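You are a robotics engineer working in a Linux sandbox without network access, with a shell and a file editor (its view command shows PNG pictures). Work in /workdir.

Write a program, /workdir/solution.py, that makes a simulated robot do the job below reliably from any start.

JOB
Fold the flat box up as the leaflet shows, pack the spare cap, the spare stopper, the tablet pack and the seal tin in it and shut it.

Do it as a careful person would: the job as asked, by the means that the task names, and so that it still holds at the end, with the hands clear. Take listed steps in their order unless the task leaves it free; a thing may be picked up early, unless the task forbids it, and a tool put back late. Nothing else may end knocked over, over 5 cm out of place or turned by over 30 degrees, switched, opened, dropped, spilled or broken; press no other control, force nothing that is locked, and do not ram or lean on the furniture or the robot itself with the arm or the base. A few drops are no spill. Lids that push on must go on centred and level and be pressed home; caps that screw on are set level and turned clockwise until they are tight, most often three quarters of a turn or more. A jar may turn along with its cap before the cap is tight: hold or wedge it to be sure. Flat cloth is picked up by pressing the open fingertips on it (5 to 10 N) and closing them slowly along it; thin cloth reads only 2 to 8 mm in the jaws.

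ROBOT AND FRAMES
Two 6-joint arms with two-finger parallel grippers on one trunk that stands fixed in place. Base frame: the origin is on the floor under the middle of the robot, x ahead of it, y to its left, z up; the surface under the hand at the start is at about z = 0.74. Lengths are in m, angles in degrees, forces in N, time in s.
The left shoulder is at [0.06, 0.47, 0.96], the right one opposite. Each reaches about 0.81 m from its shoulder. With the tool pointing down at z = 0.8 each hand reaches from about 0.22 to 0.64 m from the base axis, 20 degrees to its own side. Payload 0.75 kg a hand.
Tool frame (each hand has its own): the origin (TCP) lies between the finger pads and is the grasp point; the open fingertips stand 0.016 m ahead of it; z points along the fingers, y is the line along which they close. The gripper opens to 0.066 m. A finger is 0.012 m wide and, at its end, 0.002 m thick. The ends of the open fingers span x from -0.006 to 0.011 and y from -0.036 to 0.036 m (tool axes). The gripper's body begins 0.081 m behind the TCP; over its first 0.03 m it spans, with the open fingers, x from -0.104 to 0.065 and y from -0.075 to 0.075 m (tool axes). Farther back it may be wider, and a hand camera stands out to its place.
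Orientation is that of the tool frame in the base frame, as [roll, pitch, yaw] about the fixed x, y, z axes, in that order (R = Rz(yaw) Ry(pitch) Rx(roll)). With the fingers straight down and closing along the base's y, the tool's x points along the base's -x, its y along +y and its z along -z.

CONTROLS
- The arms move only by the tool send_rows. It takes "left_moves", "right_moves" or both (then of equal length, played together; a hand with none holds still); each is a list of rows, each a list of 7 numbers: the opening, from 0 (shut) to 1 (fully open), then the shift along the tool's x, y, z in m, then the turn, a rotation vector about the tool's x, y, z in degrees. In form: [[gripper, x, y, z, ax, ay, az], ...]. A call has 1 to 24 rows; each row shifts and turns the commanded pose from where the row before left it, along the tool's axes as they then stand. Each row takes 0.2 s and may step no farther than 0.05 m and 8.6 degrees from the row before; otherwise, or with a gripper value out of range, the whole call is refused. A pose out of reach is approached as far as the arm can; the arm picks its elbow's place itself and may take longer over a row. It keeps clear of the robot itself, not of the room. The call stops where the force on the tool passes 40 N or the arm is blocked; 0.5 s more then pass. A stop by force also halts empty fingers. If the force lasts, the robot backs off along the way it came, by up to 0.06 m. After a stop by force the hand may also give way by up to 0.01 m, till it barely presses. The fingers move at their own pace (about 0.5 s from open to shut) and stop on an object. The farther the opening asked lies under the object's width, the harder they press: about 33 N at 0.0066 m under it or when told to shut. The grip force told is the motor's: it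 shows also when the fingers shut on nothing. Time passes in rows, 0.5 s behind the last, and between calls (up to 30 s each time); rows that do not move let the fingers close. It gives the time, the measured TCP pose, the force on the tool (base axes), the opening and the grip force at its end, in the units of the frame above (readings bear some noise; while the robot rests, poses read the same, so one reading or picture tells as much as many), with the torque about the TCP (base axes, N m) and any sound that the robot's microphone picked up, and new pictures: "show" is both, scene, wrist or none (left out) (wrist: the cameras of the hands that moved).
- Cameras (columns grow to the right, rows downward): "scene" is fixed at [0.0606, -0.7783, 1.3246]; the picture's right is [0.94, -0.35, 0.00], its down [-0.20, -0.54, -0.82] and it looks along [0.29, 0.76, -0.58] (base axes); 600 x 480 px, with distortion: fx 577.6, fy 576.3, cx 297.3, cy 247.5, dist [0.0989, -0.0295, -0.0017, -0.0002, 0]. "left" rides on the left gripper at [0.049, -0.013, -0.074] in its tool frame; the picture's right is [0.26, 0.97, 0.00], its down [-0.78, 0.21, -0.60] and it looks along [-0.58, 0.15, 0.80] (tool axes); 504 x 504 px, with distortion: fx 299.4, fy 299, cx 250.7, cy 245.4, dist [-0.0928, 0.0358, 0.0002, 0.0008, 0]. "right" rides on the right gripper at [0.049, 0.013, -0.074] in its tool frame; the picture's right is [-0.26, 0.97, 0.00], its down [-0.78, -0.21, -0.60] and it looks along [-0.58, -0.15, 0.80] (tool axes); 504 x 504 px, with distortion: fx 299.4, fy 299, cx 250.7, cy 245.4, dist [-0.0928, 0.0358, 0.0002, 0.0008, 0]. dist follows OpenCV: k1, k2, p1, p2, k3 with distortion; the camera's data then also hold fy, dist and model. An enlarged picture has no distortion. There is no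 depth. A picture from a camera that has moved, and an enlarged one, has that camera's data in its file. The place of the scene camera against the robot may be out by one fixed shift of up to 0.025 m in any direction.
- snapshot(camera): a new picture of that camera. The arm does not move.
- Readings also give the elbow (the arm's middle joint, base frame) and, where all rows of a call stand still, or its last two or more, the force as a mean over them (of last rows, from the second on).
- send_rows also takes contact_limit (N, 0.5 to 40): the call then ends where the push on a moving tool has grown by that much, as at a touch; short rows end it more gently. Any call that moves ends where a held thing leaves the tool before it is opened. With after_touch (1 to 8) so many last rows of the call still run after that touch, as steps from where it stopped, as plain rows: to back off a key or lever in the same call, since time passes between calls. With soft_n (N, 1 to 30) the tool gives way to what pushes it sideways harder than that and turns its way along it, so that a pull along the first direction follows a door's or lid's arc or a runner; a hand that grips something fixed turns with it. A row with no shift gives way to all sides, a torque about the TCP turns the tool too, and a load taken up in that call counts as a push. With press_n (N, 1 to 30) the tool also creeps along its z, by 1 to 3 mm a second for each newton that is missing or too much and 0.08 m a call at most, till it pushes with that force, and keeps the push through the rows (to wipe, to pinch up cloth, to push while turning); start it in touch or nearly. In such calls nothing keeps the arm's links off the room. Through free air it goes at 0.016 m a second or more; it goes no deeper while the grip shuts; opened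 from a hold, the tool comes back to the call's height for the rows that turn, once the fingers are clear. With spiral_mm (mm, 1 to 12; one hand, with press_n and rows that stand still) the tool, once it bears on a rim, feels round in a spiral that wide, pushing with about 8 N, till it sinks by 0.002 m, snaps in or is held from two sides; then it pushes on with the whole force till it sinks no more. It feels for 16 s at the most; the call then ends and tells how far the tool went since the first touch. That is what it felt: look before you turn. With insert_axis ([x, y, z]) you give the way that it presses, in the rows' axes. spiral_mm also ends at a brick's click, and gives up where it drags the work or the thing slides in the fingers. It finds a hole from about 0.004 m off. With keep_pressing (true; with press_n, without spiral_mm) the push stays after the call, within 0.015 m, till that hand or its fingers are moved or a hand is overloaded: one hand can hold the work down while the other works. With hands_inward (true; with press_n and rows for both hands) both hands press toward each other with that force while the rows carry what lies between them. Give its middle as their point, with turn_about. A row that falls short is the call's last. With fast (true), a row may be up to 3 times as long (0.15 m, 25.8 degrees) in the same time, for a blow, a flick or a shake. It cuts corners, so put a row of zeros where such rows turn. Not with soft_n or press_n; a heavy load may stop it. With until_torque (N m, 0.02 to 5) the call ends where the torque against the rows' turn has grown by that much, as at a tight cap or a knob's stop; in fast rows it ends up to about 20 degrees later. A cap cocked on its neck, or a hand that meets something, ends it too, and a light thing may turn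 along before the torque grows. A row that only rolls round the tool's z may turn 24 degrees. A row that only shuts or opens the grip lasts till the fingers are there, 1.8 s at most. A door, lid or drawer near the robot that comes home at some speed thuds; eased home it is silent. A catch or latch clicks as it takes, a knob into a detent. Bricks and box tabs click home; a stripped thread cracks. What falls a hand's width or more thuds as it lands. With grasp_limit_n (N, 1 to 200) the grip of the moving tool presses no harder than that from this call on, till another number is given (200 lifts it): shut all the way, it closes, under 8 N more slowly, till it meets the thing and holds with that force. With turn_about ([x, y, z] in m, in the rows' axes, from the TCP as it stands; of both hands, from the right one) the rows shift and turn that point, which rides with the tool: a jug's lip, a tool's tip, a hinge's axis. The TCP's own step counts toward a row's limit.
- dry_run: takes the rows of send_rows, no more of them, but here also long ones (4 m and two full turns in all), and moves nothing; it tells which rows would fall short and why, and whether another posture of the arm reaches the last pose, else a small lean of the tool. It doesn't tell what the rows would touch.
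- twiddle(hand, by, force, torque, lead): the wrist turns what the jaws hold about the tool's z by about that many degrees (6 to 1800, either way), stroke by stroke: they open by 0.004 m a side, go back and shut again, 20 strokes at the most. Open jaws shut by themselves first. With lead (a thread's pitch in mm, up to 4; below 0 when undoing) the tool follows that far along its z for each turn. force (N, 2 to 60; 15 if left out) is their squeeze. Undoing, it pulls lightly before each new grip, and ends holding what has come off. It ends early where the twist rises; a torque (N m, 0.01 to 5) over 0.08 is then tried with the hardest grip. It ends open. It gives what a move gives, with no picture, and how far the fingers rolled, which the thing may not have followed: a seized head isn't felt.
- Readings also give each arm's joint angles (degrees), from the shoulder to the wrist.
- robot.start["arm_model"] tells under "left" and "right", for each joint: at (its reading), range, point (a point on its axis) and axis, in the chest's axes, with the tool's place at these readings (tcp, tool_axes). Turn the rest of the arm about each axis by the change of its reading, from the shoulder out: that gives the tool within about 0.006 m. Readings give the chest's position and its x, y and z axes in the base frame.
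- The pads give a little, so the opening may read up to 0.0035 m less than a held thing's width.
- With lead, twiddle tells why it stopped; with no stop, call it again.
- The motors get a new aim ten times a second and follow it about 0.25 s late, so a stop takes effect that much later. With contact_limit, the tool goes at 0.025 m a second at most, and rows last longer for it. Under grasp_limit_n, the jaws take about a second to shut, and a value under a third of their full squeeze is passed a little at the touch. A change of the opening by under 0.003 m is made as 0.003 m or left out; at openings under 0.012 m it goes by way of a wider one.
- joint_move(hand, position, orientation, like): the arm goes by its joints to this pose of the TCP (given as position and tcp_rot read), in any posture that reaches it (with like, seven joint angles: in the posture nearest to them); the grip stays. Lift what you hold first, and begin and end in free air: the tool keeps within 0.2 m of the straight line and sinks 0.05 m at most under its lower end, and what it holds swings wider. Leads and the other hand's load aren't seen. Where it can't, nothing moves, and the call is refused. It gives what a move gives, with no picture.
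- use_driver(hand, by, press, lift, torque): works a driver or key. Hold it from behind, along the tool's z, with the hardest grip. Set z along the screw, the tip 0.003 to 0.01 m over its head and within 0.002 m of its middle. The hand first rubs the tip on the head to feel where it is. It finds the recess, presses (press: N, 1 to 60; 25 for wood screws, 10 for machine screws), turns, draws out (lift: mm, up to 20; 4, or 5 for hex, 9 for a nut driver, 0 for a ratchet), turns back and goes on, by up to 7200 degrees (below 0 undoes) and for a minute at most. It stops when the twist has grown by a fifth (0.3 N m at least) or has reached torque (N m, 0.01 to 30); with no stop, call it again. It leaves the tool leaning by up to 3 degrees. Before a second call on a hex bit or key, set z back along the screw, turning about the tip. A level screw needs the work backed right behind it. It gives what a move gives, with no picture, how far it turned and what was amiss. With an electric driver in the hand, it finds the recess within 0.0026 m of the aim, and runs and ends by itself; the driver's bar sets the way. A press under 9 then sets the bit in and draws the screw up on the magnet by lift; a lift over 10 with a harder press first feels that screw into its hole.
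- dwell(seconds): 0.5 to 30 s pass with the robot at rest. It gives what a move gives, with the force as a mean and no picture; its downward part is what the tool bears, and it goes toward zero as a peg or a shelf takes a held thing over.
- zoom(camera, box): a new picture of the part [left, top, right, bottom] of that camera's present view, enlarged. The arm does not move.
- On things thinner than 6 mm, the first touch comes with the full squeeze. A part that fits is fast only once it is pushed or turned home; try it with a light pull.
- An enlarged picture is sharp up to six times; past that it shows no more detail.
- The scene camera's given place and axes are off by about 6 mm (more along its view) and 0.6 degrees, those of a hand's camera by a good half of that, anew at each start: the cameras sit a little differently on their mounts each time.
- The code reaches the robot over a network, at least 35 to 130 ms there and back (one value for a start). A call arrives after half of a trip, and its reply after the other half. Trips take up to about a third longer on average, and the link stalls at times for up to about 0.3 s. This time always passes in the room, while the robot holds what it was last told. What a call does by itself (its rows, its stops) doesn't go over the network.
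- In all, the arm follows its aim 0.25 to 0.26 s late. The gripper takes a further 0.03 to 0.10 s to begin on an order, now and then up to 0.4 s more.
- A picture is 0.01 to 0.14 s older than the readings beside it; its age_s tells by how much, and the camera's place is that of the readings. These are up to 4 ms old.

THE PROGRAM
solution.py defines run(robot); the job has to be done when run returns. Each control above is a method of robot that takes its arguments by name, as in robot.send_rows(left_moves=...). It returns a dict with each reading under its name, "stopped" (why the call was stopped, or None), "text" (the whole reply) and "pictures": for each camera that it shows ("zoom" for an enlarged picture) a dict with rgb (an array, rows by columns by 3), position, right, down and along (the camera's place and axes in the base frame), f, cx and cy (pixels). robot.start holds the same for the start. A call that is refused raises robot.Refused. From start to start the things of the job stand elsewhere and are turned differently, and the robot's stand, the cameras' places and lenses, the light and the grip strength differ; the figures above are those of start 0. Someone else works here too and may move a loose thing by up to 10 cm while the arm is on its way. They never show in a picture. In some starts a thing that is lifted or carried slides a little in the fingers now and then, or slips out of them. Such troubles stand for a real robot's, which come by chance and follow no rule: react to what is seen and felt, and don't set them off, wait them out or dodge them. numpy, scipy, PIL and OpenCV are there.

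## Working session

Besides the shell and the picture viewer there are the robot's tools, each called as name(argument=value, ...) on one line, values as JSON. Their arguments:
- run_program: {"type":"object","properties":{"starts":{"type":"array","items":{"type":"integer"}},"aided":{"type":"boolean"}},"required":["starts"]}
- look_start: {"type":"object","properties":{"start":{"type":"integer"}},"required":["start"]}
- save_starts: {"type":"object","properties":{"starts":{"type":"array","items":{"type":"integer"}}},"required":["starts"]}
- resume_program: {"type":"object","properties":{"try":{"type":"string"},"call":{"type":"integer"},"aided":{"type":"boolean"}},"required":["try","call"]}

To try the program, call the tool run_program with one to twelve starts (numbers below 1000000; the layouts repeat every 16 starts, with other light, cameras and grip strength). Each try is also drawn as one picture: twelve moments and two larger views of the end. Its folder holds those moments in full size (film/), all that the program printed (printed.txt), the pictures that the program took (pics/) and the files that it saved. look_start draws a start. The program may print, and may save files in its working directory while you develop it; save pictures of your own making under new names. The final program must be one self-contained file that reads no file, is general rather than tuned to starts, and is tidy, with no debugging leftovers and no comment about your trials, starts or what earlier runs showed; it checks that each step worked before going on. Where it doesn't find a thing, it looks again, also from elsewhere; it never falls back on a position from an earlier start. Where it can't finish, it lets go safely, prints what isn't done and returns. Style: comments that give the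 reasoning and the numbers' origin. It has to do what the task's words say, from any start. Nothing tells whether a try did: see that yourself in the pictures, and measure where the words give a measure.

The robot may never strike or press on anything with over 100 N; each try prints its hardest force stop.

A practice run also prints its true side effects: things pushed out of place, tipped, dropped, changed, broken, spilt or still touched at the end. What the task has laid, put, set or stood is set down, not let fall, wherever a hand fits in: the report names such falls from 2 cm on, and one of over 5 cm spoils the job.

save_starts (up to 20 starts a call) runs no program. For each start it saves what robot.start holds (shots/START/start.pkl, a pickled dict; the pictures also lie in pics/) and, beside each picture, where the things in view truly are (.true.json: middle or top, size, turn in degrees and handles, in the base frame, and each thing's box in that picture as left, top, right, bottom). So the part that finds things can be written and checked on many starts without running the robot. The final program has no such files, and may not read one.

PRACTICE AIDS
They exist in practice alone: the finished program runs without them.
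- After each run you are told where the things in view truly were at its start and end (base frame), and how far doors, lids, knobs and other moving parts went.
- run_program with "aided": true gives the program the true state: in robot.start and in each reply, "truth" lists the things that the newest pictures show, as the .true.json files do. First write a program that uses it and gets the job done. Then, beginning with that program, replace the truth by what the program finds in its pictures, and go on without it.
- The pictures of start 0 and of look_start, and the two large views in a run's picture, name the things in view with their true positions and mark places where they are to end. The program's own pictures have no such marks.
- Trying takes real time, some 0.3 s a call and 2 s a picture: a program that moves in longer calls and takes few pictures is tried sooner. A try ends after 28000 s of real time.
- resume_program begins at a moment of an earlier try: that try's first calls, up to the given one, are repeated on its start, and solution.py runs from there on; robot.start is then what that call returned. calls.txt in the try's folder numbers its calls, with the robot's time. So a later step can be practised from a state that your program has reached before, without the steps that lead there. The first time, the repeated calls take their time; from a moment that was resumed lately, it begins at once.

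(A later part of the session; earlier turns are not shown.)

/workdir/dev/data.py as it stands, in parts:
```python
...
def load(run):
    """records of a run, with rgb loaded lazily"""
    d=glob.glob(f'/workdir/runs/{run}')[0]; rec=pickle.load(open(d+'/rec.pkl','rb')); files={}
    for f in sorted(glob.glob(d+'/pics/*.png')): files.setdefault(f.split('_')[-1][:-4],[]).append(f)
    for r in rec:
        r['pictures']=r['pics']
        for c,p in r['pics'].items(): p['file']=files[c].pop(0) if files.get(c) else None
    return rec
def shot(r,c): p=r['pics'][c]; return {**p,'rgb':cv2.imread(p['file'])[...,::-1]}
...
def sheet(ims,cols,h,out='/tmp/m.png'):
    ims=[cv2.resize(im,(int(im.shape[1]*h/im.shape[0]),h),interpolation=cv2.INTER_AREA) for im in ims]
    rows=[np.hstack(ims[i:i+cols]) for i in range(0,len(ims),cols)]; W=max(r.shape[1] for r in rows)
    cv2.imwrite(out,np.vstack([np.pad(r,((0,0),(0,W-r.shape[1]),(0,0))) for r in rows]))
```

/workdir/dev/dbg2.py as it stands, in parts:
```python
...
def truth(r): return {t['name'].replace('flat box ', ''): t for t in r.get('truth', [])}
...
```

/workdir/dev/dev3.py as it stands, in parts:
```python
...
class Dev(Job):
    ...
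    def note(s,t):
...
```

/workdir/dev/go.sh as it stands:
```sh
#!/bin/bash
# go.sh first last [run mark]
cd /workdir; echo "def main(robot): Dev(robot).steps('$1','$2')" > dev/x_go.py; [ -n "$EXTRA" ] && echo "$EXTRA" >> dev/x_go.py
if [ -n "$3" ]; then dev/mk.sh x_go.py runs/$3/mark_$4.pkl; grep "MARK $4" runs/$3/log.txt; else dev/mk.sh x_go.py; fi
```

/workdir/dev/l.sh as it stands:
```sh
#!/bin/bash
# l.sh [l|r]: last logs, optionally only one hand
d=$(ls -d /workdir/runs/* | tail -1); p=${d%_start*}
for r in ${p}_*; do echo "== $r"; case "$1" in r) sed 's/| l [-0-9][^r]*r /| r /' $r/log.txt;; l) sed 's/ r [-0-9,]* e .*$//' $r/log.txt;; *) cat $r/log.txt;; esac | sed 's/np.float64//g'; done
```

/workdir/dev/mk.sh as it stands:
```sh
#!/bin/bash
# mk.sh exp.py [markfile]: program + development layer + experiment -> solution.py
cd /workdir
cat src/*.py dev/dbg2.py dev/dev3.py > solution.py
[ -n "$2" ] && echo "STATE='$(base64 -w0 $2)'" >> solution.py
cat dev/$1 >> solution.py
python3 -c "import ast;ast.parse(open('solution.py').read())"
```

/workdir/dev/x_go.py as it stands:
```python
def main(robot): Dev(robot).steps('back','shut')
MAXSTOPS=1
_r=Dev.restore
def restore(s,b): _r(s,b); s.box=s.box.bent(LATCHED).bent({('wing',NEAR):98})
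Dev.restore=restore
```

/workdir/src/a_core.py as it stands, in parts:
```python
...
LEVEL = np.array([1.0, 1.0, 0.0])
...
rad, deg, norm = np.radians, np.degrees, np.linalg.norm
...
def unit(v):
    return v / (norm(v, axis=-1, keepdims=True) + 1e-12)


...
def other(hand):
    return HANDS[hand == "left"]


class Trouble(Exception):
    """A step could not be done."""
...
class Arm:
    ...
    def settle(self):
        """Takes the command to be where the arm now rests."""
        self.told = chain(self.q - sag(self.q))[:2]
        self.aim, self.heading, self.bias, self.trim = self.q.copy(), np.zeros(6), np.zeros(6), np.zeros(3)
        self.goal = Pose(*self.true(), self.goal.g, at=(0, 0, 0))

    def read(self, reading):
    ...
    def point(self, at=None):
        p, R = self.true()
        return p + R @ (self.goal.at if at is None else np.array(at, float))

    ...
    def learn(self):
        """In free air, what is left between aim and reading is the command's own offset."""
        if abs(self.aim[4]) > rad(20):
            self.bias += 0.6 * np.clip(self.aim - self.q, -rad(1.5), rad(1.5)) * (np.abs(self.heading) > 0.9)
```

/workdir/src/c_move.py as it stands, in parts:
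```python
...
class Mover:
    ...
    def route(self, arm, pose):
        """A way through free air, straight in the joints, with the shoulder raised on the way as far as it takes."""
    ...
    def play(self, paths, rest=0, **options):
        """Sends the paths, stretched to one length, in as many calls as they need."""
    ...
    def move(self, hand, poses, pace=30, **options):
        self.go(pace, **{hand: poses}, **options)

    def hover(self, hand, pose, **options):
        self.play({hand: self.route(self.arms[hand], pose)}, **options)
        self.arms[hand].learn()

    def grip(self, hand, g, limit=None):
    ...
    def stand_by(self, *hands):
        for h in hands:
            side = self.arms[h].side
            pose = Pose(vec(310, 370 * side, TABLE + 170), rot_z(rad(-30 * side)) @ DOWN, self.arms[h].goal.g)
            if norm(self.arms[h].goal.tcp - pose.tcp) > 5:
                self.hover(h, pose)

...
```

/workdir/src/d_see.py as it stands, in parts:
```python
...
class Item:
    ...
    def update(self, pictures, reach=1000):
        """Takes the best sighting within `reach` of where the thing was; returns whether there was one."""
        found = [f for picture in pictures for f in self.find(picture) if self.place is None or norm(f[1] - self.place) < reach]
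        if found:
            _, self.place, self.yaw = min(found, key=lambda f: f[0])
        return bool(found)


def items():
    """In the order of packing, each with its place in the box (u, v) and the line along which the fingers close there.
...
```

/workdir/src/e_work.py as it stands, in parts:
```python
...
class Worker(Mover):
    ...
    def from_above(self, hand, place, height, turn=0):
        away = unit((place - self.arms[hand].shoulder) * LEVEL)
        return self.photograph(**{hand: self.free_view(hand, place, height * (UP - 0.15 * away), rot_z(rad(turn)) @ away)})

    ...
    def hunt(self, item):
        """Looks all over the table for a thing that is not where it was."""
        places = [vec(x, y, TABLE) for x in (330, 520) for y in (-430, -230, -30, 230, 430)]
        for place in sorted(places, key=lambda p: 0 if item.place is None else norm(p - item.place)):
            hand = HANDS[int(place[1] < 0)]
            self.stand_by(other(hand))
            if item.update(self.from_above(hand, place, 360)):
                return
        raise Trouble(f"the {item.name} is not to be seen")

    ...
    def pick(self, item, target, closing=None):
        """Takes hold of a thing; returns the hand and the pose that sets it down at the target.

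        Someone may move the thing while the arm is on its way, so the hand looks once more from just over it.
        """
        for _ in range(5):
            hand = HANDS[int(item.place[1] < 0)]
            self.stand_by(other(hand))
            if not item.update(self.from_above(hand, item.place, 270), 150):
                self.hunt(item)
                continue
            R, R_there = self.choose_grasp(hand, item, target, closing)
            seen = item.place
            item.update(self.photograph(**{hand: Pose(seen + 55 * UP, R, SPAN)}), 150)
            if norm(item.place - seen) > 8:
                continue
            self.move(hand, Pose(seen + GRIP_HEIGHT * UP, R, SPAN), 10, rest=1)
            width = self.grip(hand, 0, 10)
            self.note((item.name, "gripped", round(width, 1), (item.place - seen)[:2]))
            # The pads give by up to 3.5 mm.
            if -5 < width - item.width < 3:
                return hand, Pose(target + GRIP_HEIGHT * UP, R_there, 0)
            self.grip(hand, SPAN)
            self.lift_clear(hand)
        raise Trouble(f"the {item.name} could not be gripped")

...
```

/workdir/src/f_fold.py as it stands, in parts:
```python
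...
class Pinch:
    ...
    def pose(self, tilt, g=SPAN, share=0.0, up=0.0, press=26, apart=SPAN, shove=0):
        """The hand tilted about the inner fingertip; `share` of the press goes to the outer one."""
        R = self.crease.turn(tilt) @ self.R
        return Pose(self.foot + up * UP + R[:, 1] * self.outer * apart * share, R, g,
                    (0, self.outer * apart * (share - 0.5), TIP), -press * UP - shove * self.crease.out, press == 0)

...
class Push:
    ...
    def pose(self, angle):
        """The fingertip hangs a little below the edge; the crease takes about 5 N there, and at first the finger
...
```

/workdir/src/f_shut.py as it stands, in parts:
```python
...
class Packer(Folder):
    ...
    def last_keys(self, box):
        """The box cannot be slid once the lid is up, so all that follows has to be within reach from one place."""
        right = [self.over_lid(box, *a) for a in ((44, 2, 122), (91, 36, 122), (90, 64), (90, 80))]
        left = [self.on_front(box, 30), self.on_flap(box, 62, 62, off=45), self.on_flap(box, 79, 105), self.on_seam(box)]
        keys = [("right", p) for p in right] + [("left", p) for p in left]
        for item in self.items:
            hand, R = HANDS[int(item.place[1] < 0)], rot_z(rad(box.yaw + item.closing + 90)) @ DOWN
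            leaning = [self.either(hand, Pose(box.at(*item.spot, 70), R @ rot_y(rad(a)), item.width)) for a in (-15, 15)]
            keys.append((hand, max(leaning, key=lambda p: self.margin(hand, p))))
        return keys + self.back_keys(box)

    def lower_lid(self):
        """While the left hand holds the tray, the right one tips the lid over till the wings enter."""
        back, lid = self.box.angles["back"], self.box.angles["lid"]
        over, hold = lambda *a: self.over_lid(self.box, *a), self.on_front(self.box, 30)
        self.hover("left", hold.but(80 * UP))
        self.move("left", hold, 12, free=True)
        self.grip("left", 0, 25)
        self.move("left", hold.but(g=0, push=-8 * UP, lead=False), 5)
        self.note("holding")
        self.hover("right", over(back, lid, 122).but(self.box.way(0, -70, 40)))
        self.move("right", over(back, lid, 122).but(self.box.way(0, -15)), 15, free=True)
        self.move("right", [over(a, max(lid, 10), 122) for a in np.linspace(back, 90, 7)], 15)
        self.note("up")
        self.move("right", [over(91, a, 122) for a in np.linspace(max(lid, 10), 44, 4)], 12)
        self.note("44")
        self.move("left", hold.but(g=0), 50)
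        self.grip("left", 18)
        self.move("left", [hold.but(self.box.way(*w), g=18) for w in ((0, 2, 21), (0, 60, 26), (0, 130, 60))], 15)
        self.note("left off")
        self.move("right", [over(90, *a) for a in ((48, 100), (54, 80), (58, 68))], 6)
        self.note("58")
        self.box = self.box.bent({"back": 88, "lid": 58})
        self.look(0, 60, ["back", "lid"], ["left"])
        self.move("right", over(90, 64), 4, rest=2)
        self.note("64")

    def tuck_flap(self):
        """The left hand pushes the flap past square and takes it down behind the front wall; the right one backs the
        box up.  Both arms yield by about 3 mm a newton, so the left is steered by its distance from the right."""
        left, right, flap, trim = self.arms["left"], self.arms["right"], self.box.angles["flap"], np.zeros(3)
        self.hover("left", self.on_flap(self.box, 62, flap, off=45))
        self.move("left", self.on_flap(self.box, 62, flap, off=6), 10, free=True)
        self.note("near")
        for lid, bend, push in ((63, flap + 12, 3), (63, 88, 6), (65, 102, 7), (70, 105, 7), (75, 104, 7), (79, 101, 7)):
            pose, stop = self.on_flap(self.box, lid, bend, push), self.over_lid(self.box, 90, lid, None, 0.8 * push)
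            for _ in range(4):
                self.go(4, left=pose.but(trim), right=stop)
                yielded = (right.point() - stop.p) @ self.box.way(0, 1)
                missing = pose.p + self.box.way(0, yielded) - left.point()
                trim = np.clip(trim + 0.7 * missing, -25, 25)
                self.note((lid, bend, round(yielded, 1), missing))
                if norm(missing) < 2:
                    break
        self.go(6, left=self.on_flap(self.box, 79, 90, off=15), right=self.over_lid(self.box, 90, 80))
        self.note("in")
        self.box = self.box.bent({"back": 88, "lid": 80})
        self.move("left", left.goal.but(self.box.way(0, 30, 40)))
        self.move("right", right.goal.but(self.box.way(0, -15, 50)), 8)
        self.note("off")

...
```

resume_program(try="053_start4", call=474, aided=true)

```text
start 4: the program ran to its end; ended at 1315 s after 46 calls; force stops 0; side effects: sp tablets is still touched; picture: runs/055_start4/film.png
truly, at the start (base frame, m): flat box middle [0.441, 0.005, 0.741], turned -173.0 degrees; spare cap middle [0.39, 0.353, 0.752], turned 129.0 degrees; flat box inside top [0.442, 0.003, 0.743], turned -173.0 degrees; spare stopper middle [0.501, 0.221, 0.753], turned 144.0 degrees; tablet pack middle [0.339, -0.312, 0.75], turned -94.0 degrees; seal tin middle [0.435, -0.375, 0.749], turned -31.0 degrees; flat box wall top middle [0.426, 0.125, 0.741], turned to -0.0 degrees (shut 90.0, open 0.0); flat box inner wall middle [0.423, 0.149, 0.741], turned to 0.0 degrees (shut 90.0, open 0.0); flat box front wall middle [0.429, 0.1, 0.741], turned to -0.0 degrees (shut 90.0, open 0.0); flat box right front ear middle [0.317, 0.088, 0.741], turned to -0.0 degrees (shut 90.0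, open 0.0); flat box right back ear middle [0.341, -0.103, 0.741], turned to 0.0 degrees (shut 90.0, open 0.0); flat box left front ear middle [0.541, 0.116, 0.741], turned to -0.0 degrees (shut 90.0, open 0.0); flat box right side middle [0.329, -0.009, 0.741], turned to 0.0 degrees (shut 90.0, open 0.0); flat box right lid wing middle [0.363, -0.195, 0.741], turned to 0.0 degrees (shut 90.0, open 0.0); flat box back wall middle [0.453, -0.09, 0.741], turned to -0.0 degrees (shut 90.0, open 0.0); flat box left side middle [0.554, 0.019, 0.741], turned to 0.0 degrees (shut 90.0, open 0.0)
truly, at the end (base frame, m): flat box middle [0.404, 0.043, 0.741], turned -180.0 degrees; spare cap middle [0.388, 0.436, 0.752], turned 144.0 degrees; flat box inside top [0.404, 0.041, 0.743], turned -180.0 degrees; spare stopper middle [0.498, 0.437, 0.753], turned 173.0 degrees; tablet pack middle [0.312, -0.436, 0.75], turned -179.0 degrees; seal tin middle [0.434, -0.434, 0.749], turned -46.0 degrees; flat box wall top middle [0.403, 0.114, 0.785], turned to 82.9 degrees (shut 90.0, open 0.0); flat box front wall middle [0.403, 0.117, 0.763], turned to 89.3 degrees (shut 90.0, open 0.0); flat box lid flap middle [0.405, -0.155, 0.883], turned to 66.8 degrees (shut 90.0, open 0.0); flat box inner wall middle [0.403, 0.11, 0.764], turned to 96.1 degrees (shut 90.0, open 0.0); flat box right lid wing middle [0.32, -0.103, 0.833], turned to 97.7 degrees (shut 90.0, open 0.0); flat box lid middle [0.405, -0.112, 0.819], turned to 0.5 degrees (shut 90.0, open 0.0); flat box right side middle [0.312, 0.042, 0.763], turned to 88.8 degrees (shut 90.0, open 0.0); flat box left lid wing middle [0.488, -0.103, 0.833], turned to 100.8 degrees (shut 90.0, open 0.0); flat box back wall middle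 [0.404, -0.047, 0.756], turned to 43.7 degrees (shut 90.0, open 0.0); flat box right back ear middle [0.337, -0.029, 0.763], turned to 89.3 degrees (shut 90.0, open 0.0)
truly, parts that move: flat box wall top turns from 90 (shut) to 0 (open) degrees: -0 at the start, -0 to 82.9 on the way, 82.9 at the end; flat box inner wall turns from 90 (shut) to 0 (open) degrees: 0 at the start, 0 to 109.8 on the way, 96.1 at the end; flat box front wall turns from 90 (shut) to 0 (open) degrees: -0 at the start, -0.1 to 90.6 on the way, 89.3 at the end; flat box right front ear turns from 90 (shut) to 0 (open) degrees: -0 at the start, -0 to 90.1 on the way, 89.5 at the end; flat box right back ear turns from 90 (shut) to 0 (open) degrees: 0 at the start, 0 to 89.3 on the way, 89.3 at the end; flat box left front ear turns from 90 (shut) to 0 (open) degrees: -0 at the start, -0 to 111.3 on the way, 89.5 at the end; flat box right side turns from 90 (shut) to 0 (open) degrees: 0 at the start, 0 to 92.1 on the way, 88.8 at the end; flat box right lid wing turns from 90 (shut) to 0 (open) degrees: 0 at the start, 0 to 167.8 on the way, 97.7 at the end
```

```bash
cd /workdir; dev/l.sh
```

```text
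== /workdir/runs/055_start4
== back
474 ('arrange', -49, 25, array([400.,  40.]), 0) | front=89 top=83 inner=96 flap=67 sideN=89 frontEN=90 backEN=89 wingN=98 sideF=89 frontEF=90 backEF=86 wingF=101 | d -1,-2 1 | 
480 slid |  | d 7,2 1 | l 1,-7,4 e 5,7,-0 F -3,12,13 w30 r -2,-191,4 e 1,0,-0 F 8,7,11 w29
485 LOOK [405.   39.5] 0.4 
493 lifted | back=30 lid=12 flap=75 | d 1,0 -0 | l -2,-5,5 e -2,0,-0 F 2,-3,11 w29 r -1,-202,134 e -1,3,-3 F -7,-9,-2 w2
499 LOOK [404.4  39.7] 0.3 back=5(10) lid=5(-0)
507 held | back=91 flap=67 | d 1,1 0 | l -1,-5,5 e -1,0,-0 F -0,-1,14 w29
513 LOOK [405.2  42.5] 0.2 back=42 lid=2 backEN=86(89)
MARK back 513
== fill
520 ('tablet pack', 'gripped', 41.2, array([ 0. , -0.5])) | back=44 lid=0 | d -0,-1 0 | r -94,-479,5 e -2,-1,-2 F 3,1,5 w41
~~~~~~~~~~~~~~~^^
  File "solution.py", line 1686, in fill
    self.until(lambda: self.packed(item), lambda: self.pack(item), lambda: self.check_on(item), 5)
    ~~~~~~~~~~^^^^^^^^^^^^^^^^^^^^^^^^^^^^^^^^^^^^^^^^^^^^^^^^^^^^^^^^^^^^^^^^^^^^^^^^^^^^^^^^^^^^
  File "solution.py", line 1624, in until
    act()
    ~~~^^
  File "solution.py", line 1686, in <lambda>
    self.until(lambda: self.packed(item), lambda: self.pack(item), lambda: self.check_on(item), 5)
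                                                  ~~~~~~~~~^^^^^^
  File "solution.py", line 1506, in pack
    way = self.way_in(self.box, item, self.box.local(here)[1] < -90)
  File "solution.py", line 1501, in way_in
    return [box.at(u, -270, 185), box.at(u, -140, 185)] * behind + [box.at(u, v, 70)]
           ~~~~~~~~~~~~~~~~~~~~~~~~~~~~~~~~~~~~~~~~~~~~~^~~~~~~~
TypeError: can't multiply sequence by non-int of type 'numpy.bool'
```

```bash
cd /workdir; sed -i 's/return \[box.at(u, -270, 185), box.at(u, -140, 185)\] \* behind + \[box.at(u, v, 70)\]/return ([box.at(u, -270, 185), box.at(u, -140, 185)] if behind else []) + [box.at(u, v, 70)]/' src/f_shut.py; EXTRA="MAXSTOPS=1" dev/go.sh fill shut 055_start4 back
```

```text
MARK back 513
```

resume_program(try="055_start4", call=513, aided=true)

```text
start 4: the program ran to its end; ended at 1569 s after 132 calls; force stops 1, the hardest at 45 N; side effects: none; picture: runs/056_start4/film.png
truly, at the start (base frame, m): flat box middle [0.441, 0.005, 0.741], turned -173.0 degrees; spare cap middle [0.39, 0.353, 0.752], turned 129.0 degrees; flat box inside top [0.442, 0.003, 0.743], turned -173.0 degrees; spare stopper middle [0.501, 0.221, 0.753], turned 144.0 degrees; tablet pack middle [0.339, -0.312, 0.75], turned -94.0 degrees; seal tin middle [0.435, -0.375, 0.749], turned -31.0 degrees; flat box wall top middle [0.426, 0.125, 0.741], turned to -0.0 degrees (shut 90.0, open 0.0); flat box inner wall middle [0.423, 0.149, 0.741], turned to 0.0 degrees (shut 90.0, open 0.0); flat box front wall middle [0.429, 0.1, 0.741], turned to -0.0 degrees (shut 90.0, open 0.0); flat box right front ear middle [0.317, 0.088, 0.741], turned to -0.0 degrees (shut 90.0, open 0.0); flat box right back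 ear middle [0.341, -0.103, 0.741], turned to 0.0 degrees (shut 90.0, open 0.0); flat box left front ear middle [0.541, 0.116, 0.741], turned to -0.0 degrees (shut 90.0, open 0.0); flat box right side middle [0.329, -0.009, 0.741], turned to 0.0 degrees (shut 90.0, open 0.0); flat box right lid wing middle [0.363, -0.195, 0.741], turned to 0.0 degrees (shut 90.0, open 0.0); flat box back wall middle [0.453, -0.09, 0.741], turned to -0.0 degrees (shut 90.0, open 0.0); flat box left side middle [0.554, 0.019, 0.741], turned to 0.0 degrees (shut 90.0, open 0.0)
truly, at the end (base frame, m): flat box middle [0.404, 0.047, 0.741], turned -179.0 degrees; spare cap middle [0.364, 0.073, 0.755], turned 54.0 degrees; flat box inside top [0.404, 0.045, 0.743], turned -179.0 degrees; spare stopper middle [0.435, 0.076, 0.756], turned 82.0 degrees; tablet pack middle [0.367, 0.017, 0.753], turned 178.0 degrees; seal tin middle [0.445, 0.023, 0.752], turned 74.0 degrees; flat box lid flap middle [0.404, -0.032, 0.92], turned to 62.3 degrees (shut 90.0, open 0.0); flat box lid middle [0.404, -0.051, 0.844], turned to 41.8 degrees (shut 90.0, open 0.0); flat box right lid wing middle [0.319, -0.035, 0.846], turned to 97.7 degrees (shut 90.0, open 0.0); flat box left lid wing middle [0.488, -0.034, 0.846], turned to 100.7 degrees (shut 90.0, open 0.0); flat box wall top middle [0.403, 0.118, 0.785], turned to 81.4 degrees (shut 90.0, open 0.0); flat box back wall middle [0.404, -0.041, 0.758], turned to 50.8 degrees (shut 90.0, open 0.0); flat box front wall middle [0.403, 0.122, 0.763], turned to 89.4 degrees (shut 90.0, open 0.0); flat box inner wall middle [0.403, 0.114, 0.764], turned to 97.5 degrees (shut 90.0, open 0.0); flat box right back ear middle [0.337, -0.025, 0.763],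 turned to 89.1 degrees (shut 90.0, open 0.0); flat box left back ear middle [0.472, -0.024, 0.763], turned to 86.5 degrees (shut 90.0, open 0.0)
truly, parts that move: flat box wall top turns from 90 (shut) to 0 (open) degrees: -0 at the start, -0 to 82.9 on the way, 81.4 at the end; flat box inner wall turns from 90 (shut) to 0 (open) degrees: 0 at the start, 0 to 97.7 on the way, 97.5 at the end; flat box front wall turns from 90 (shut) to 0 (open) degrees: -0 at the start, -0 to 89.6 on the way, 89.4 at the end; flat box right front ear turns from 90 (shut) to 0 (open) degrees: -0 at the start, -0 to 89.5 on the way, 89.5 at the end; flat box right back ear turns from 90 (shut) to 0 (open) degrees: 0 at the start, 0 to 90.1 on the way, 89.1 at the end; flat box left front ear turns from 90 (shut) to 0 (open) degrees: -0 at the start, -0 to 89.9 on the way, 89.5 at the end; flat box right side turns from 90 (shut) to 0 (open) degrees: 0 at the start, 0 to 88.8 on the way, 88.7 at the end; flat box right lid wing turns from 90 (shut) to 0 (open) degrees: 0 at the start, 0 to 97.8 on the way, 97.7 at the end
```

```bash
cd /workdir; dev/l.sh
```

```text
== /workdir/runs/056_start4
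== fill
520 ('tablet pack', 'gripped', 41.4, array([ 0. , -0.3])) | front=89 top=83 inner=96 back=44 flap=67 sideN=89 frontEN=90 backEN=89 wingN=98 sideF=89 frontEF=90 backEF=86 wingF=101 | d -0,-1 0 | r -94,-478,4 e -2,-1,-3 F -2,1,2 w41
538 ('seal tin', 'gripped', 48.8, array([-0.4,  0.3])) | backEN=86 | d -1,-2 0 | r 25,-476,3 e -3,2,-4 F -1,-0,2 w49
   STOP 558 stopped in row 6 (left hand): the force on the tool passed its limit at 45 N (the readings are from after the 
558 ('trouble', 'stopped in row 6 (left hand): the force on the tool passed its limit at 45 N (the readings are from after the stop); the commanded pose is now the mea') |  | d -0,-3 1 | l -7,438,39 e 0,0,0 F -1,1,7 w64
571 ('spare cap', 'gripped', 49.5, array([2.3, 0.9])) |  | d -0,-3 1 | l -9,391,6 e -3,-1,-1 F 0,-1,4 w50
585 ('spare stopper', 'gripped', 37.7, array([0.5, 0.1])) |  | d -0,-3 1 | l 95,392,4 e -2,-1,-3 F -0,-1,3 w38
596 LOOK [404.   41.5] 0.4 back=42 lid=1
MARK fill 596
== lower
600 holding | inner=98 | d 1,-2 -0 | l -46,70,32 e -3,-1,-1 F 0,-3,6 w8
603 up | back=91 lid=9 | d 1,-2 -0 | l -45,70,32 e -2,-1,-1 F -0,-1,7 w8
604 44 | lid=44 | d 1,-1 -0 | l -45,70,32 e -2,-1,-1 F 1,-0,6 w8 r 5,10,133 e 5,-2,2 F -7,-9,2 w64
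607 left off | top=81 backEN=90 backEF=90 | d 1,-1 -0 | l -43,198,95 e 0,-2,2 F 3,-6,-5 w19 r 5,11,133 e 5,-1,2 F -6,-7,2 w64
608 58 | lid=54 | d 1,-1 -0 | l -43,199,95 e -0,-2,2 F 2,-6,-4 w19 r 1,-12,91 e 1,5,9 F 3,2,10 w64
611 LOOK [404.9  43.2] 0.7 back=93(91) lid=51(54) backEN=86(90) backEF=87(90)
612 64 | lid=56 | d 0,-1 -0 | r 1,-12,88 e 1,7,15 F -10,-8,12 w64
MARK lower 612
== shut
614 near | flap=70 | d 1,-1 -0 | l -1,70,100 e -1,1,-1 F -6,5,4 w0 r 1,-12,88 e 1,7,15 F -8,-9,12 w64
615 (63, (80.61942053899563), (7.7), array([ 0.6,  9.2, -2.1])) | flap=89 | d 1,-1 1 | l -1,61,93 e -1,-2,2 F -5,6,4 w0 r 1,-12,89 e 1,8,15 F 7,5,6 w64
616 (63, (80.61942053899563), (7.7), array([ 2.7,  7.2, -1.5])) | flap=87 | d 1,-1 1 | l -3,63,92 e -3,-6,3 F 3,-1,1 w0 r 1,-12,89 e 1,8,15 F 6,5,5 w64
617 (63, (80.61942053899563), (7.7), array([2.2, 3. , 0.3])) | flap=68 | d 1,-1 1 | l -2,67,91 e -5,-7,2 F 0,-1,3 w0 r 1,-12,89 e 1,8,15 F 6,3,6 w64
618 (63, (80.61942053899563), (7.7), array([1.9, 0.2, 1. ])) |  | d 1,-1 1 | l -2,70,90 e -6,-6,1 F -3,1,3 w0 r 1,-12,89 e 1,8,15 F 6,5,5 w64
619 (63, 88, (7.9), array([ 5.7,  5.4, -0.6])) |  | d 1,-1 1 | l -6,63,90 e -11,-11,2 F -6,3,4 w0 r 1,-12,89 e 1,8,15 F 4,1,5 w64
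620 (63, 88, (7.9), array([ 1.4,  2.7, -0. ])) |  | d 1,-1 1 | l -1,65,89 e -11,-12,2 F -6,3,3 w0 r 1,-12,89 e 1,8,15 F 4,1,4 w64
621 (63, 88, (8.0), array([ 0.7,  1.5, -0.3])) |  | d 1,-1 1 | l -1,67,90 e -11,-13,2 F -6,2,2 w0 r 1,-12,89 e 1,8,15 F 3,-0,4 w64
622 (65, 102, (10.9), array([ 0.8,  3.2, -0.7])) |  | d 0,3 -0 | l -1,65,83 e -12,-13,3 F -6,4,4 w0 r -1,-8,87 e -1,11,15 F -6,-9,8 w64
623 (65, 102, (10.9), array([ 0.4,  3. , -0.9])) |  | d 0,3 -0 | l -0,65,84 e -12,-15,4 F -2,0,3 w0 r -1,-8,87 e -1,11,15 F -6,-10,8 w64
624 (65, 102, (11.0), array([-0.8,  0.9, -0.6])) |  | d 0,3 -0 | l 1,67,83 e -11,-15,4 F 1,-1,2 w0 r -1,-8,87 e -1,11,15 F -6,-9,9 w64
625 (70, 105, (11.6), array([0.7, 1.4, 0.5])) | lid=61 | d 0,3 -0 | l -1,69,70 e -12,-15,3 F 2,-1,3 w0 r -1,-5,82 e -1,12,15 F -3,-6,7 w64
626 (75, 104, (12.0), array([0.3, 0.8, 0.1])) | lid=66 | d 0,3 -0 | l -0,72,59 e -12,-14,3 F -2,0,4 w0 r -1,-2,77 e -1,12,15 F -7,-9,5 w64
627 (79, 101, (12.5), array([0.5, 2. , 0.8])) | lid=69 | d 0,3 -0 | l -0,73,49 e -12,-14,3 F -6,3,4 w0 r -1,0,72 e -1,13,14 F -6,-10,6 w64
628 (79, 101, (12.5), array([-1.1,  2.2,  0.8])) |  | d 0,3 -0 | l 1,73,49 e -11,-15,2 F -0,1,0 w0 r -1,0,72 e -1,13,14 F -6,-9,6 w64
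629 (79, 101, (12.5), array([-1.1,  2. ,  0.9])) |  | d 0,3 -0 | l 1,73,49 e -10,-14,1 F 5,-3,-7 w0 r -1,0,72 e -1,13,14 F -5,-9,5 w64
630 (79, 101, (12.6), array([-1. ,  0.3, -1.6])) | flap=62 | d 0,3 -0 | l 1,75,51 e -10,-13,3 F 2,-2,-6 w0 r -1,0,72 e -1,13,14 F -6,-9,6 w64
631 in | back=85 lid=76 | d 0,3 -0 | l -2,80,53 e -2,-2,-0 F 7,-4,-6 w0 r -1,-3,70 e -1,9,13 F -8,-7,8 w64
633 off | back=76 lid=56 backEF=88 | d 0,3 1 | l 0,111,94 e 0,-0,1 F 6,-3,-6 w0 r 1,-25,107 e 1,2,0 F 10,10,-3 w65
636 LOOK [404.6  46.7] 0.8 back=53(51) lid=41 flap=69(62) backEN=86(89)
640 pressed | back=51 lid=42 backEF=86 | d 1,-1 0 | l -2,62,48 e -2,1,2 F -3,4,18 w14
645 LOOK [404.4  47. ] 0.7 back=53(51) lid=41 flap=69(62) backEN=86(89)
645 end |  | d 1,-1 1 | 
MARK shut 645
```

```bash
cd /workdir/dev; python3 trace.py 056_start4 552 571 l | cut -c1-110; python3 - <<'E'
from data import *
rec=load('056_start4'); ims=[]
for i,r in enumerate(rec):
    if 553<=513+i<=569:
        t=truth(r).get('spare cap'); 
        if 'left' in r['pics']: ims.append(shot(r,'left')['rgb'][...,::-1]); print(513+i,t and t['centre'])
sheet(ims,5,330)
E
```

```text
552 1383s 3  l [-72.  390.9 163.7] q [ -9. -10. 129.   1.  61.  16.] F [-2.9  0.3  0.1] w 64 front=89 top=83 i
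553 1386s 12  l [-71.6 390.7 163.8] q [ -9. -10. 129.   2.  61.  16.] F [-3.3  1.  -0.1] w 64  [404.  41.]
554 1388s 6  l [-16.7 472.9 161.9] q [  5.  10. 106.   5.  79.   6.] F [-7.1 -0.5 -1.2] w 64  [404.  41.]
555 1389s 3  l [-18.7 469.1 161.1] q [  5.  11. 106.   5.  79.   5.] F [ 8.4  0.8 -2.5] w 64  [404.  41.]
556 1392s 8  l [  0.2 444.7  44.5] q [  2.  13. 130.  -0.  28.   0.] F [1.7 0.8 3.7] w 64  [404.  41.]
557 1393s 3  l [ -6.9 441.8  40.8] q [  2.  13. 131.   0.  28.  -0.] F [ 5.8  0.7 -3.6] w 64  [404.  41.]
558 1395s 6  l [  4.7 440.6  23.5] q [  1.  17. 132.   0.  20.  -1.] F [-0.8  1.3  6.7] w 64  [404.  41.]
559 1396s 3  l [  4.6 440.6  23.6] q [  1.  17. 132.   1.  20.  -1.] F [-0.6  0.1  2.3] w 64  [404.  41.]
560 1398s 5  l [  3.3 440.  102.2] q [  1.   4. 129.   2.  37.  -2.] F [-1.1  0.3 -6.2] w 64  [404.  41.]
561 1399s 3  l [  3.3 440.1 103.1] q [  1.   3. 128.   1.  37.  -2.] F [ 1.  -0.2 -6.6] w 64  [404.  41.]
562 1400s 2  l [  3.6 440.1 103.3] q [  1.   3. 128.   1.  37.  -2.] F [ 0.7  0.1 -5.1] w 64  [404.  41.]
563 1402s 7  l [-29.4 409.8 197.9] q [ -6.   6. 105.   4.  86.   1.] F [-7.3  1.8 -0.3] w 64  [404.  41.]
564 1403s 3  l [-29.3 409.8 198.8] q [ -6.   6. 105.   4.  86.   1.] F [-5.7  1.1 -2.6] w 64  [404.  41.]
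565 1404s 1  l [-29.1 409.7 198.9] q [ -6.   6. 105.   4.  86.   1.] F [-4.2  1.  -2.9] w 64  [404.  41.]
566 1405s 1  l [-18.  408.8 170.8] q [ -6.  10. 106.   4.  81.   1.] F [ 1.2 -0.3  3.8] w 64  [404.  41.]
567 1406s 3  l [-18.3 408.8 170.1] q [ -6.  10. 106.   4.  81.   1.] F [2.2 0.1 3. ] w 64  [404.  41.]
568 1408s 8  l [ -0.7 395.3  54.3] q [ -8.  12. 130.   6.  29. -10.] F [2.7 0.8 3. ] w 64  [404.  41.]
569 1410s 3  l [ -0.8 394.7  53.8] q [ -8.  12. 130.   6.  29. -10.] F [1.1 0.3 3. ] w 64  [404.  41.]
570 1412s 6  l [ -0.4 394.3   6.4] q [ -8.  20. 131.   8.  20. -13.] F [1.9 0.2 5. ] w 64  [404.  41.]
571 1414s 2  l [ -1.7 393.5   5.5] q [ -8.  20. 131.   7.  20. -11.] F [ 0.1 -1.   4.2] w 50  [404.  41.]
555 [0.388, 0.436, 0.752]
557 [0.388, 0.436, 0.752]
564 [0.396, 0.435, 0.752]
567 [0.396, 0.435, 0.752]
569 [0.396, 0.435, 0.752]
```

View /tmp/m.png

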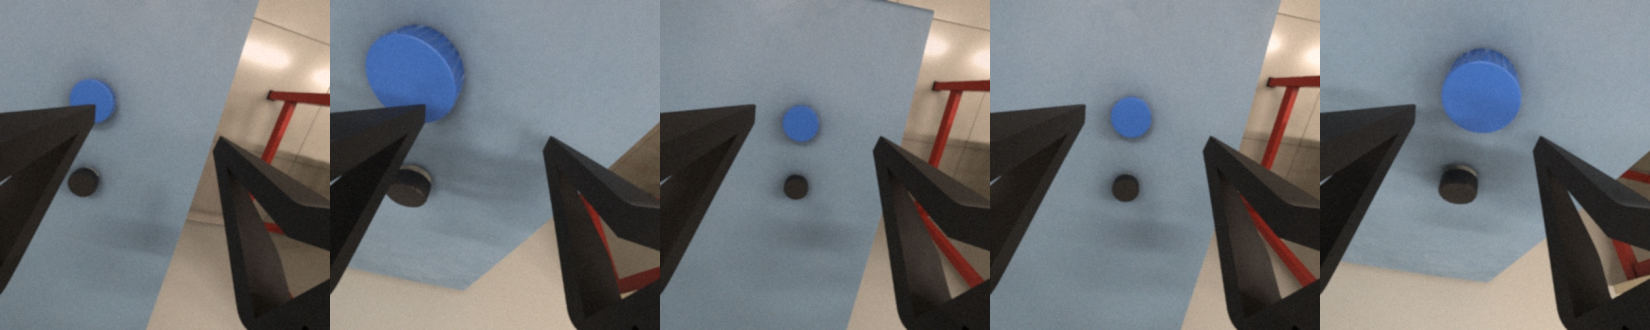

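```bash
cd /workdir/dev; python3 trace.py 055_start4 508 516 l | cut -c1-90;  python3 trace.py 056_start4 513 516 l | cut -c1-90; sed -n 511,516p ../runs/056_start4/calls.txt | cut -c1-200; python3 - <<'E'
from data import *
rec=load('056_start4')
print(np.array(rec[1]['kw']['left_moves'])*[1,1000,1000,1000,1,1,1]); print({k:v for k,v in rec[1].items() if k not in('truth','kw','pics','pictures') and 'right' not in k})
n,st=pickle.load(open('../runs/055_start4/mark_back.pkl','rb')); a=st['arms']['left']; print(deg(a['aim']),deg(a['q']),deg(a['bias']))
E
```

```text
508 1285s 14  l [-2.  -5.7  4.9] q [ -45.   45.   86.  -34.   35. -106.] F [ 0.   0.4 11.5
509 1286s 2  l [-2.  -5.7  4.9] q [ -45.   45.   86.  -34.   35. -106.] F [ 0.2  0.6 12.1]
510 1289s 9  l [-1.4 -7.4 88.7] q [ -45.   35.   85.  -27.   44. -116.] F [-0.2 -1.  -5.2]
511 1292s 14  l [-0.6 -7.9 90.4] q [ -45.   35.   85.  -26.   44. -116.] F [ 4.8 -5.1 -4.3
512 1298s 23  l [-10.   11.6 207.1] q [-50.  32.  62.  -2.  79.  31.] F [ 2.4 -4.3 -4.3] w
513 1299s 3  l [ -8.3  10.7 210.6] q [-50.  32.  62.  -2.  78.  31.] F [ 7.  -6.8 -0.5] w 
514 1303s 10  l [-89.5 327.  174.3] q [-23. -10. 127.   3.  63.   7.] F [ 6.1 -3.6  0.6] w
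515 1306s 16  l [-90.8 327.7 173.6] q [-23. -10. 127.   3.  63.   7.] F [ 6.6 -2.9  0.5] w
516 1308s 3  l [-90.9 327.7 173.5] q [-23. -10. 127.   3.  63.   7.] F [ 6.  -3.1 -0.3] w 
513 1299s 0  l [ -8.   10.8 210.6] q [-50.  32.  62.  -2.  78.  31.] F [ 6.5 -7.9 -0.6] w 
514 1301s 10  l [-89.6 326.8 173.9] q [-23. -10. 127.   3.  63.   7.] F [ 7.  -3.   0.3] w
515 1305s 16  l [-91.  327.8 173.2] q [-23. -10. 127.   3.  62.   7.] F [ 5.8 -3.3 -0.4] w
516 1306s 3  l [-91.1 327.9 173.2] q [-23. -10. 127.   3.  62.   7.] F [ 6.1 -2.7  0.2] w 
511 1292.1 s send_rows
512 1297.5 s send_rows
513 1298.8 s send_rows
514 1301.4 s send_rows
515 1305.2 s send_rows
516 1306.5 s send_rows
[[ 1.  33.2 11.9 -2.1 -0.3  1.5 -5.5]
 [ 1.  31.4 11.7 -3.9 -0.5  1.1 -5. ]
 [ 1.  32.  11.3 -2.3 -0.5  1.1 -5. ]
 [ 1.  32.5 10.9 -0.6 -0.5  1.1 -4.9]
 [ 1.  32.9 10.4  1.1 -0.5  1.1 -4.9]
 [ 1.  33.3 10.   2.9 -0.5  1.1 -4.9]
 [ 1.  33.5  9.6  4.7 -0.4  1.1 -4.8]
 [ 1.  33.7  9.2  6.5 -0.4  1.1 -4.8]
 [ 1.  33.7  8.7  8.4 -0.4  1.1 -4.8]
 [ 1.  33.7  8.2 10.2 -0.4  1.1 -4.7]]
{'stopped': None, 'clock': 1301.4, 'left_position': [0.3181, 0.3699, 0.9304], 'left_tcp_rot': [176.9, 0.0, 147.8], 'left_contact_force': [7.0, -3.0, 0.3], 'left_wrist_torque': [-0.02, 0.23, 0.04], 'left_width': 0.0642, 'left_finger_force': 0.0, 'left_joint angles': [23.3, -9.8, 0.0, 126.7, -3.4, 62.7, -7.3], 'left_elbow': [0.067, 0.4672, 1.2662], "left joints allow a turn about the tool's z of": [160.0, -180.0], 'chest position': [0.0001, -0.0001, 0.96], 'chest axes': [[1.0, 0.0, 0.0], [0.0, 1.0, 0.0], [0.0, 0.0, 1.0]], 'stops so far': '1, the hardest at 46 N', 'call': 'send_rows', 'n': 514}
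[-50.4  32.4  61.5  -2.1  78.7  31. ] [-50.3  32.   61.7  -2.2  78.4  31.1] [ 0.1  0.1 -0.9 -0.2  0.4  0.1]
```

```bash
cd /workdir/dev; python3 trace.py 056_start4 517 553 l | cut -c1-85 | awk '{k=$5 $6 $7; if (k!=o) print; o=k}' | tail -8;  python3 trace.py 056_start4 544 553 r | cut -c1-85; python3 - <<'E'
from data import *
rec=load('056_start4')
for i,r in enumerate(rec):
    if i>1 and 513+i<556 and ('left_moves' in r['kw'] or r['stopped']): print(513+i,r['stopped'],np.array(r['kw']['left_moves']).sum(0)*[1,1000,1000,1000,1,1,1],r['left_position'])
print([ (513+i,r['left_position']) for i,r in enumerate(rec[:42]) if i and norm(np.array(r['left_position'])-rec[i-1]['left_position'])>.003])
E
```

```text
546 1371s 18  l [ 37.1 123.6 211.4] q [-40.  35.  56.   3.  98.   3.] F [-7.2  7.  -1
547 1372s 3  l [ 31.6 116.8 208.3] q [-41.  36.  56.   3.  97.   2.] F [-7.1  5.2 -1.
548 1377s 18  l [-73.7 391.2 163.5] q [ -9. -10. 129.   1.  61.  16.] F [-7.5  1.6 -1
549 1379s 8  l [-72.5 391.1 163.3] q [ -9. -10. 129.   1.  61.  16.] F [-4.7  1.7 -0.
550 1380s 3  l [-72.4 390.9 163.4] q [ -9. -10. 129.   1.  61.  16.] F [-4.   1.2 -1.
551 1382s 5  l [-72.1 390.9 163.6] q [ -9. -10. 129.   1.  61.  16.] F [-3.3  0.8 -0.
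552 1383s 3  l [-72.  390.9 163.7] q [ -9. -10. 129.   1.  61.  16.] F [-2.9  0.3  0.
553 1386s 12  l [-71.6 390.7 163.8] q [ -9. -10. 129.   2.  61.  16.] F [-3.3  1.  -0
544 1365s 2  r [ 41.6 -28.4   5.4] q [ 48.  60.  53.  14.  54. -53.] F [-7.8 -8.8  8.
545 1367s 6  r [ 41.6 -27.5  74.9] q [ 48.  54.  50.  12.  63. -51.] F [ 1.1  0.8 -4.
546 1371s 18  r [ 42.5 -27.   77.4] q [ 48.  54.  50.  12.  63. -51.] F [ 2.3  1.6 -4
547 1372s 3  r [ 42.6 -26.8  77.9] q [ 48.  54.  50.  12.  63. -50.] F [ 2.4  2.6 -3.
548 1377s 18  r [ 43.  -26.5  79.8] q [ 48.  54.  49.  12.  63. -51.] F [ 4.1  2.9 -3
549 1379s 8  r [  35.8 -185.1  257.7] q [ 41.  41.  37.  -1. 109.  -7.] F [ 0.6  1.9 
550 1380s 3  r [  35.6 -187.6  266.6] q [ 41.  40.  37.  -1. 110.  -7.] F [12.8 10.7 
551 1382s 5  r [ -88.2 -117.8  259.5] q [ 57.  37.  45.  -2. 113.  -5.] F [10.1 15.9 
552 1383s 3  r [ -88.8 -119.4  260.9] q [ 57.  37.  45.  -2. 113.  -4.] F [11.  15.9 
553 1386s 12  r [-107.2 -407.3  173. ] q [ 24. -11. 128.  -2.  63.  -9.] F [7.5 3.9 0
528 None [  14.  -255.1 -216.3  -60.8   -2.5   13.    23.9] [0.395, 0.128, 0.9683]
529 None [ 3.  -0.1 -8.3  3.1 -0.2  0.9 -0. ] [0.3953, 0.1278, 0.9683]
530 None [ 14.  260.3 211.5  64.5   2.7 -12.5 -23.7] [0.3248, 0.4382, 0.924]
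546 None [  18.  -269.4 -168.5  -45.4   -1.1   10.    17.7] [0.4441, 0.1616, 0.9671]
547 None [ 3.   0.2 -8.7  3.3 -0.1  0.8  0.2] [0.4388, 0.1546, 0.964]
548 None [ 18.  267.7 163.8  50.3   0.5  -8.2 -17.3] [0.3257, 0.4321, 0.9198]
554 None [  6.  -33.3  99.4   1.2   2.   17.3 -23.8] [0.3844, 0.5162, 0.918]
555 None [ 3.   6.6 -6.2 -1.2  0.1  0.4 -0.1] [0.3827, 0.5124, 0.9171]
[(514, [0.3181, 0.3699, 0.9304]), (528, [0.395, 0.128, 0.9683]), (530, [0.3248, 0.4382, 0.924]), (546, [0.4441, 0.1616, 0.9671]), (547, [0.4388, 0.1546, 0.964]), (548, [0.3257, 0.4321, 0.9198]), (554, [0.3844, 0.5162, 0.918])]
```

```bash
cd /workdir; python3 - <<'E'
p='src/c_move.py'; s=open(p).read()
s=s.replace('''    def hover(self, hand, pose, **options):
        self.play({hand: self.route(self.arms[hand], pose)}, **options)
        self.arms[hand].learn()
''','''    def hover(self, hand, pose):
        """Goes through free air.  Where the robot keeps clear of itself it cuts a command short without a word."""
        arm = self.arms[hand]
        for _ in range(3):
            self.play({hand: self.route(arm, pose)})
            if norm(arm.point() - pose.p) < 16:
                return arm.learn()
            self.note(("short", hand, arm.point() - pose.p))
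            arm.settle()
        raise Trouble(f"the {hand} hand does not get to {pose.p.round()}")
''')
open(p,'w').write(s)
p='src/e_work.py'; s=open(p).read()
s=s.replace('''        away = unit((place - self.arms[hand].shoulder) * LEVEL)
        return self.photograph''','''        self.stand_by(other(hand))
        away = unit((place - self.arms[hand].shoulder) * LEVEL)
        return self.photograph''')
s=s.replace('''            self.stand_by(other(hand))
            if item.update(self.from_above(hand, place, 360))''','''            if item.update(self.from_above(hand, place, 360))''')
s=s.replace('''            self.stand_by(other(hand))
            if not item.update(''','''            if not item.update(''')
open(p,'w').write(s)
p='src/f_shut.py'; s=open(p).read()
s=s.replace('''        self.move("right", [over(91, a, 122) for a in np.linspace(max(lid, 10), 44, 4)], 12)
        self.note("44")
''','''        self.move("right", [over(91, a, 122) for a in np.linspace(max(lid, 10), 44, 4)], 12)
        self.note("44")
        # The rear finger clears the lid only while that is steep, so the hand slides down toward the crease first.
        self.move("right", [over(90, 45, 90), over(90, 46, 52)], 8)
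        self.note("46")
''')
s=s.replace('''        self.move("right", [over(90, *a) for a in ((48, 100), (54, 80), (58, 68))], 6)
''','''        self.move("right", over(90, 58, 52), 4)
''')
s=s.replace("((44, 2, 122), (91, 36, 122), (90, 64), (90, 80))","((44, 2, 122), (91, 44, 122), (90, 58, 52), (90, 80))")
s=s.replace("self.note((lid, bend, round(yielded, 1), missing))","self.note((lid, round(bend), round(yielded), missing))")
open(p,'w').write(s)
E
EXTRA="MAXSTOPS=1
_r=Dev.restore
def restore(s,b): _r(s,b); [a.settle() for a in s.arms.values() if norm(a.point()-a.goal.p)>15]
Dev.restore=restore" dev/go.sh lower shut 056_start4 fill
```

```text
MARK fill 596
```

resume_program(try="056_start4", call=596, aided=true)

```text
start 4: the program ran to its end; ended at 1567 s after 49 calls; force stops 1, the hardest at 45 N; side effects: none; picture: runs/057_start4/film.png
truly, at the start (base frame, m): flat box middle [0.441, 0.005, 0.741], turned -173.0 degrees; spare cap middle [0.39, 0.353, 0.752], turned 129.0 degrees; flat box inside top [0.442, 0.003, 0.743], turned -173.0 degrees; spare stopper middle [0.501, 0.221, 0.753], turned 144.0 degrees; tablet pack middle [0.339, -0.312, 0.75], turned -94.0 degrees; seal tin middle [0.435, -0.375, 0.749], turned -31.0 degrees; flat box wall top middle [0.426, 0.125, 0.741], turned to -0.0 degrees (shut 90.0, open 0.0); flat box inner wall middle [0.423, 0.149, 0.741], turned to 0.0 degrees (shut 90.0, open 0.0); flat box front wall middle [0.429, 0.1, 0.741], turned to -0.0 degrees (shut 90.0, open 0.0); flat box right front ear middle [0.317, 0.088, 0.741], turned to -0.0 degrees (shut 90.0, open 0.0); flat box right back ear middle [0.341, -0.103, 0.741], turned to 0.0 degrees (shut 90.0, open 0.0);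 flat box left front ear middle [0.541, 0.116, 0.741], turned to -0.0 degrees (shut 90.0, open 0.0); flat box right side middle [0.329, -0.009, 0.741], turned to 0.0 degrees (shut 90.0, open 0.0); flat box right lid wing middle [0.363, -0.195, 0.741], turned to 0.0 degrees (shut 90.0, open 0.0); flat box back wall middle [0.453, -0.09, 0.741], turned to -0.0 degrees (shut 90.0, open 0.0); flat box left side middle [0.554, 0.019, 0.741], turned to 0.0 degrees (shut 90.0, open 0.0)
truly, at the end (base frame, m): flat box middle [0.405, 0.054, 0.741], turned -180.0 degrees; spare cap middle [0.366, 0.08, 0.755], turned 54.0 degrees; flat box inside top [0.405, 0.052, 0.743], turned -180.0 degrees; spare stopper middle [0.437, 0.082, 0.756], turned 82.0 degrees; tablet pack middle [0.369, 0.023, 0.753], turned 178.0 degrees; seal tin middle [0.447, 0.028, 0.752], turned 74.0 degrees; flat box lid flap middle [0.405, -0.027, 0.922], turned to 53.7 degrees (shut 90.0, open 0.0); flat box lid middle [0.405, -0.045, 0.844], turned to 41.5 degrees (shut 90.0, open 0.0); flat box right lid wing middle [0.321, -0.029, 0.846], turned to 97.7 degrees (shut 90.0, open 0.0); flat box left lid wing middle [0.489, -0.028, 0.846], turned to 100.7 degrees (shut 90.0, open 0.0); flat box wall top middle [0.405, 0.125, 0.785], turned to 81.4 degrees (shut 90.0, open 0.0); flat box front wall middle [0.405, 0.128, 0.763], turned to 89.4 degrees (shut 90.0, open 0.0); flat box inner wall middle [0.405, 0.121, 0.764], turned to 97.6 degrees (shut 90.0, open 0.0); flat box back wall middle [0.405, -0.034, 0.758], turned to 50.9 degrees (shut 90.0, open 0.0); flat box right back ear middle [0.338, -0.017, 0.763], turned to 89.2 degrees (shut 90.0, open 0.0); flat box left back ear middle [0.473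, -0.018, 0.763], turned to 86.5 degrees (shut 90.0, open 0.0)
truly, parts that move: flat box wall top turns from 90 (shut) to 0 (open) degrees: -0 at the start, -0 to 82.9 on the way, 81.4 at the end; flat box inner wall turns from 90 (shut) to 0 (open) degrees: 0 at the start, 0 to 97.8 on the way, 97.6 at the end; flat box front wall turns from 90 (shut) to 0 (open) degrees: -0 at the start, -0 to 90.6 on the way, 89.4 at the end; flat box right front ear turns from 90 (shut) to 0 (open) degrees: -0 at the start, -0 to -0 on the way, -0 at the end; flat box right back ear turns from 90 (shut) to 0 (open) degrees: 0 at the start, 0 to 90.1 on the way, 89.2 at the end; flat box left front ear turns from 90 (shut) to 0 (open) degrees: -0 at the start, -0 to 89.9 on the way, 89.5 at the end; flat box right side turns from 90 (shut) to 0 (open) degrees: 0 at the start, 0 to 88.8 on the way, 88.7 at the end; flat box right lid wing turns from 90 (shut) to 0 (open) degrees: 0 at the start, 0 to 97.7 on the way, 97.7 at the end
```

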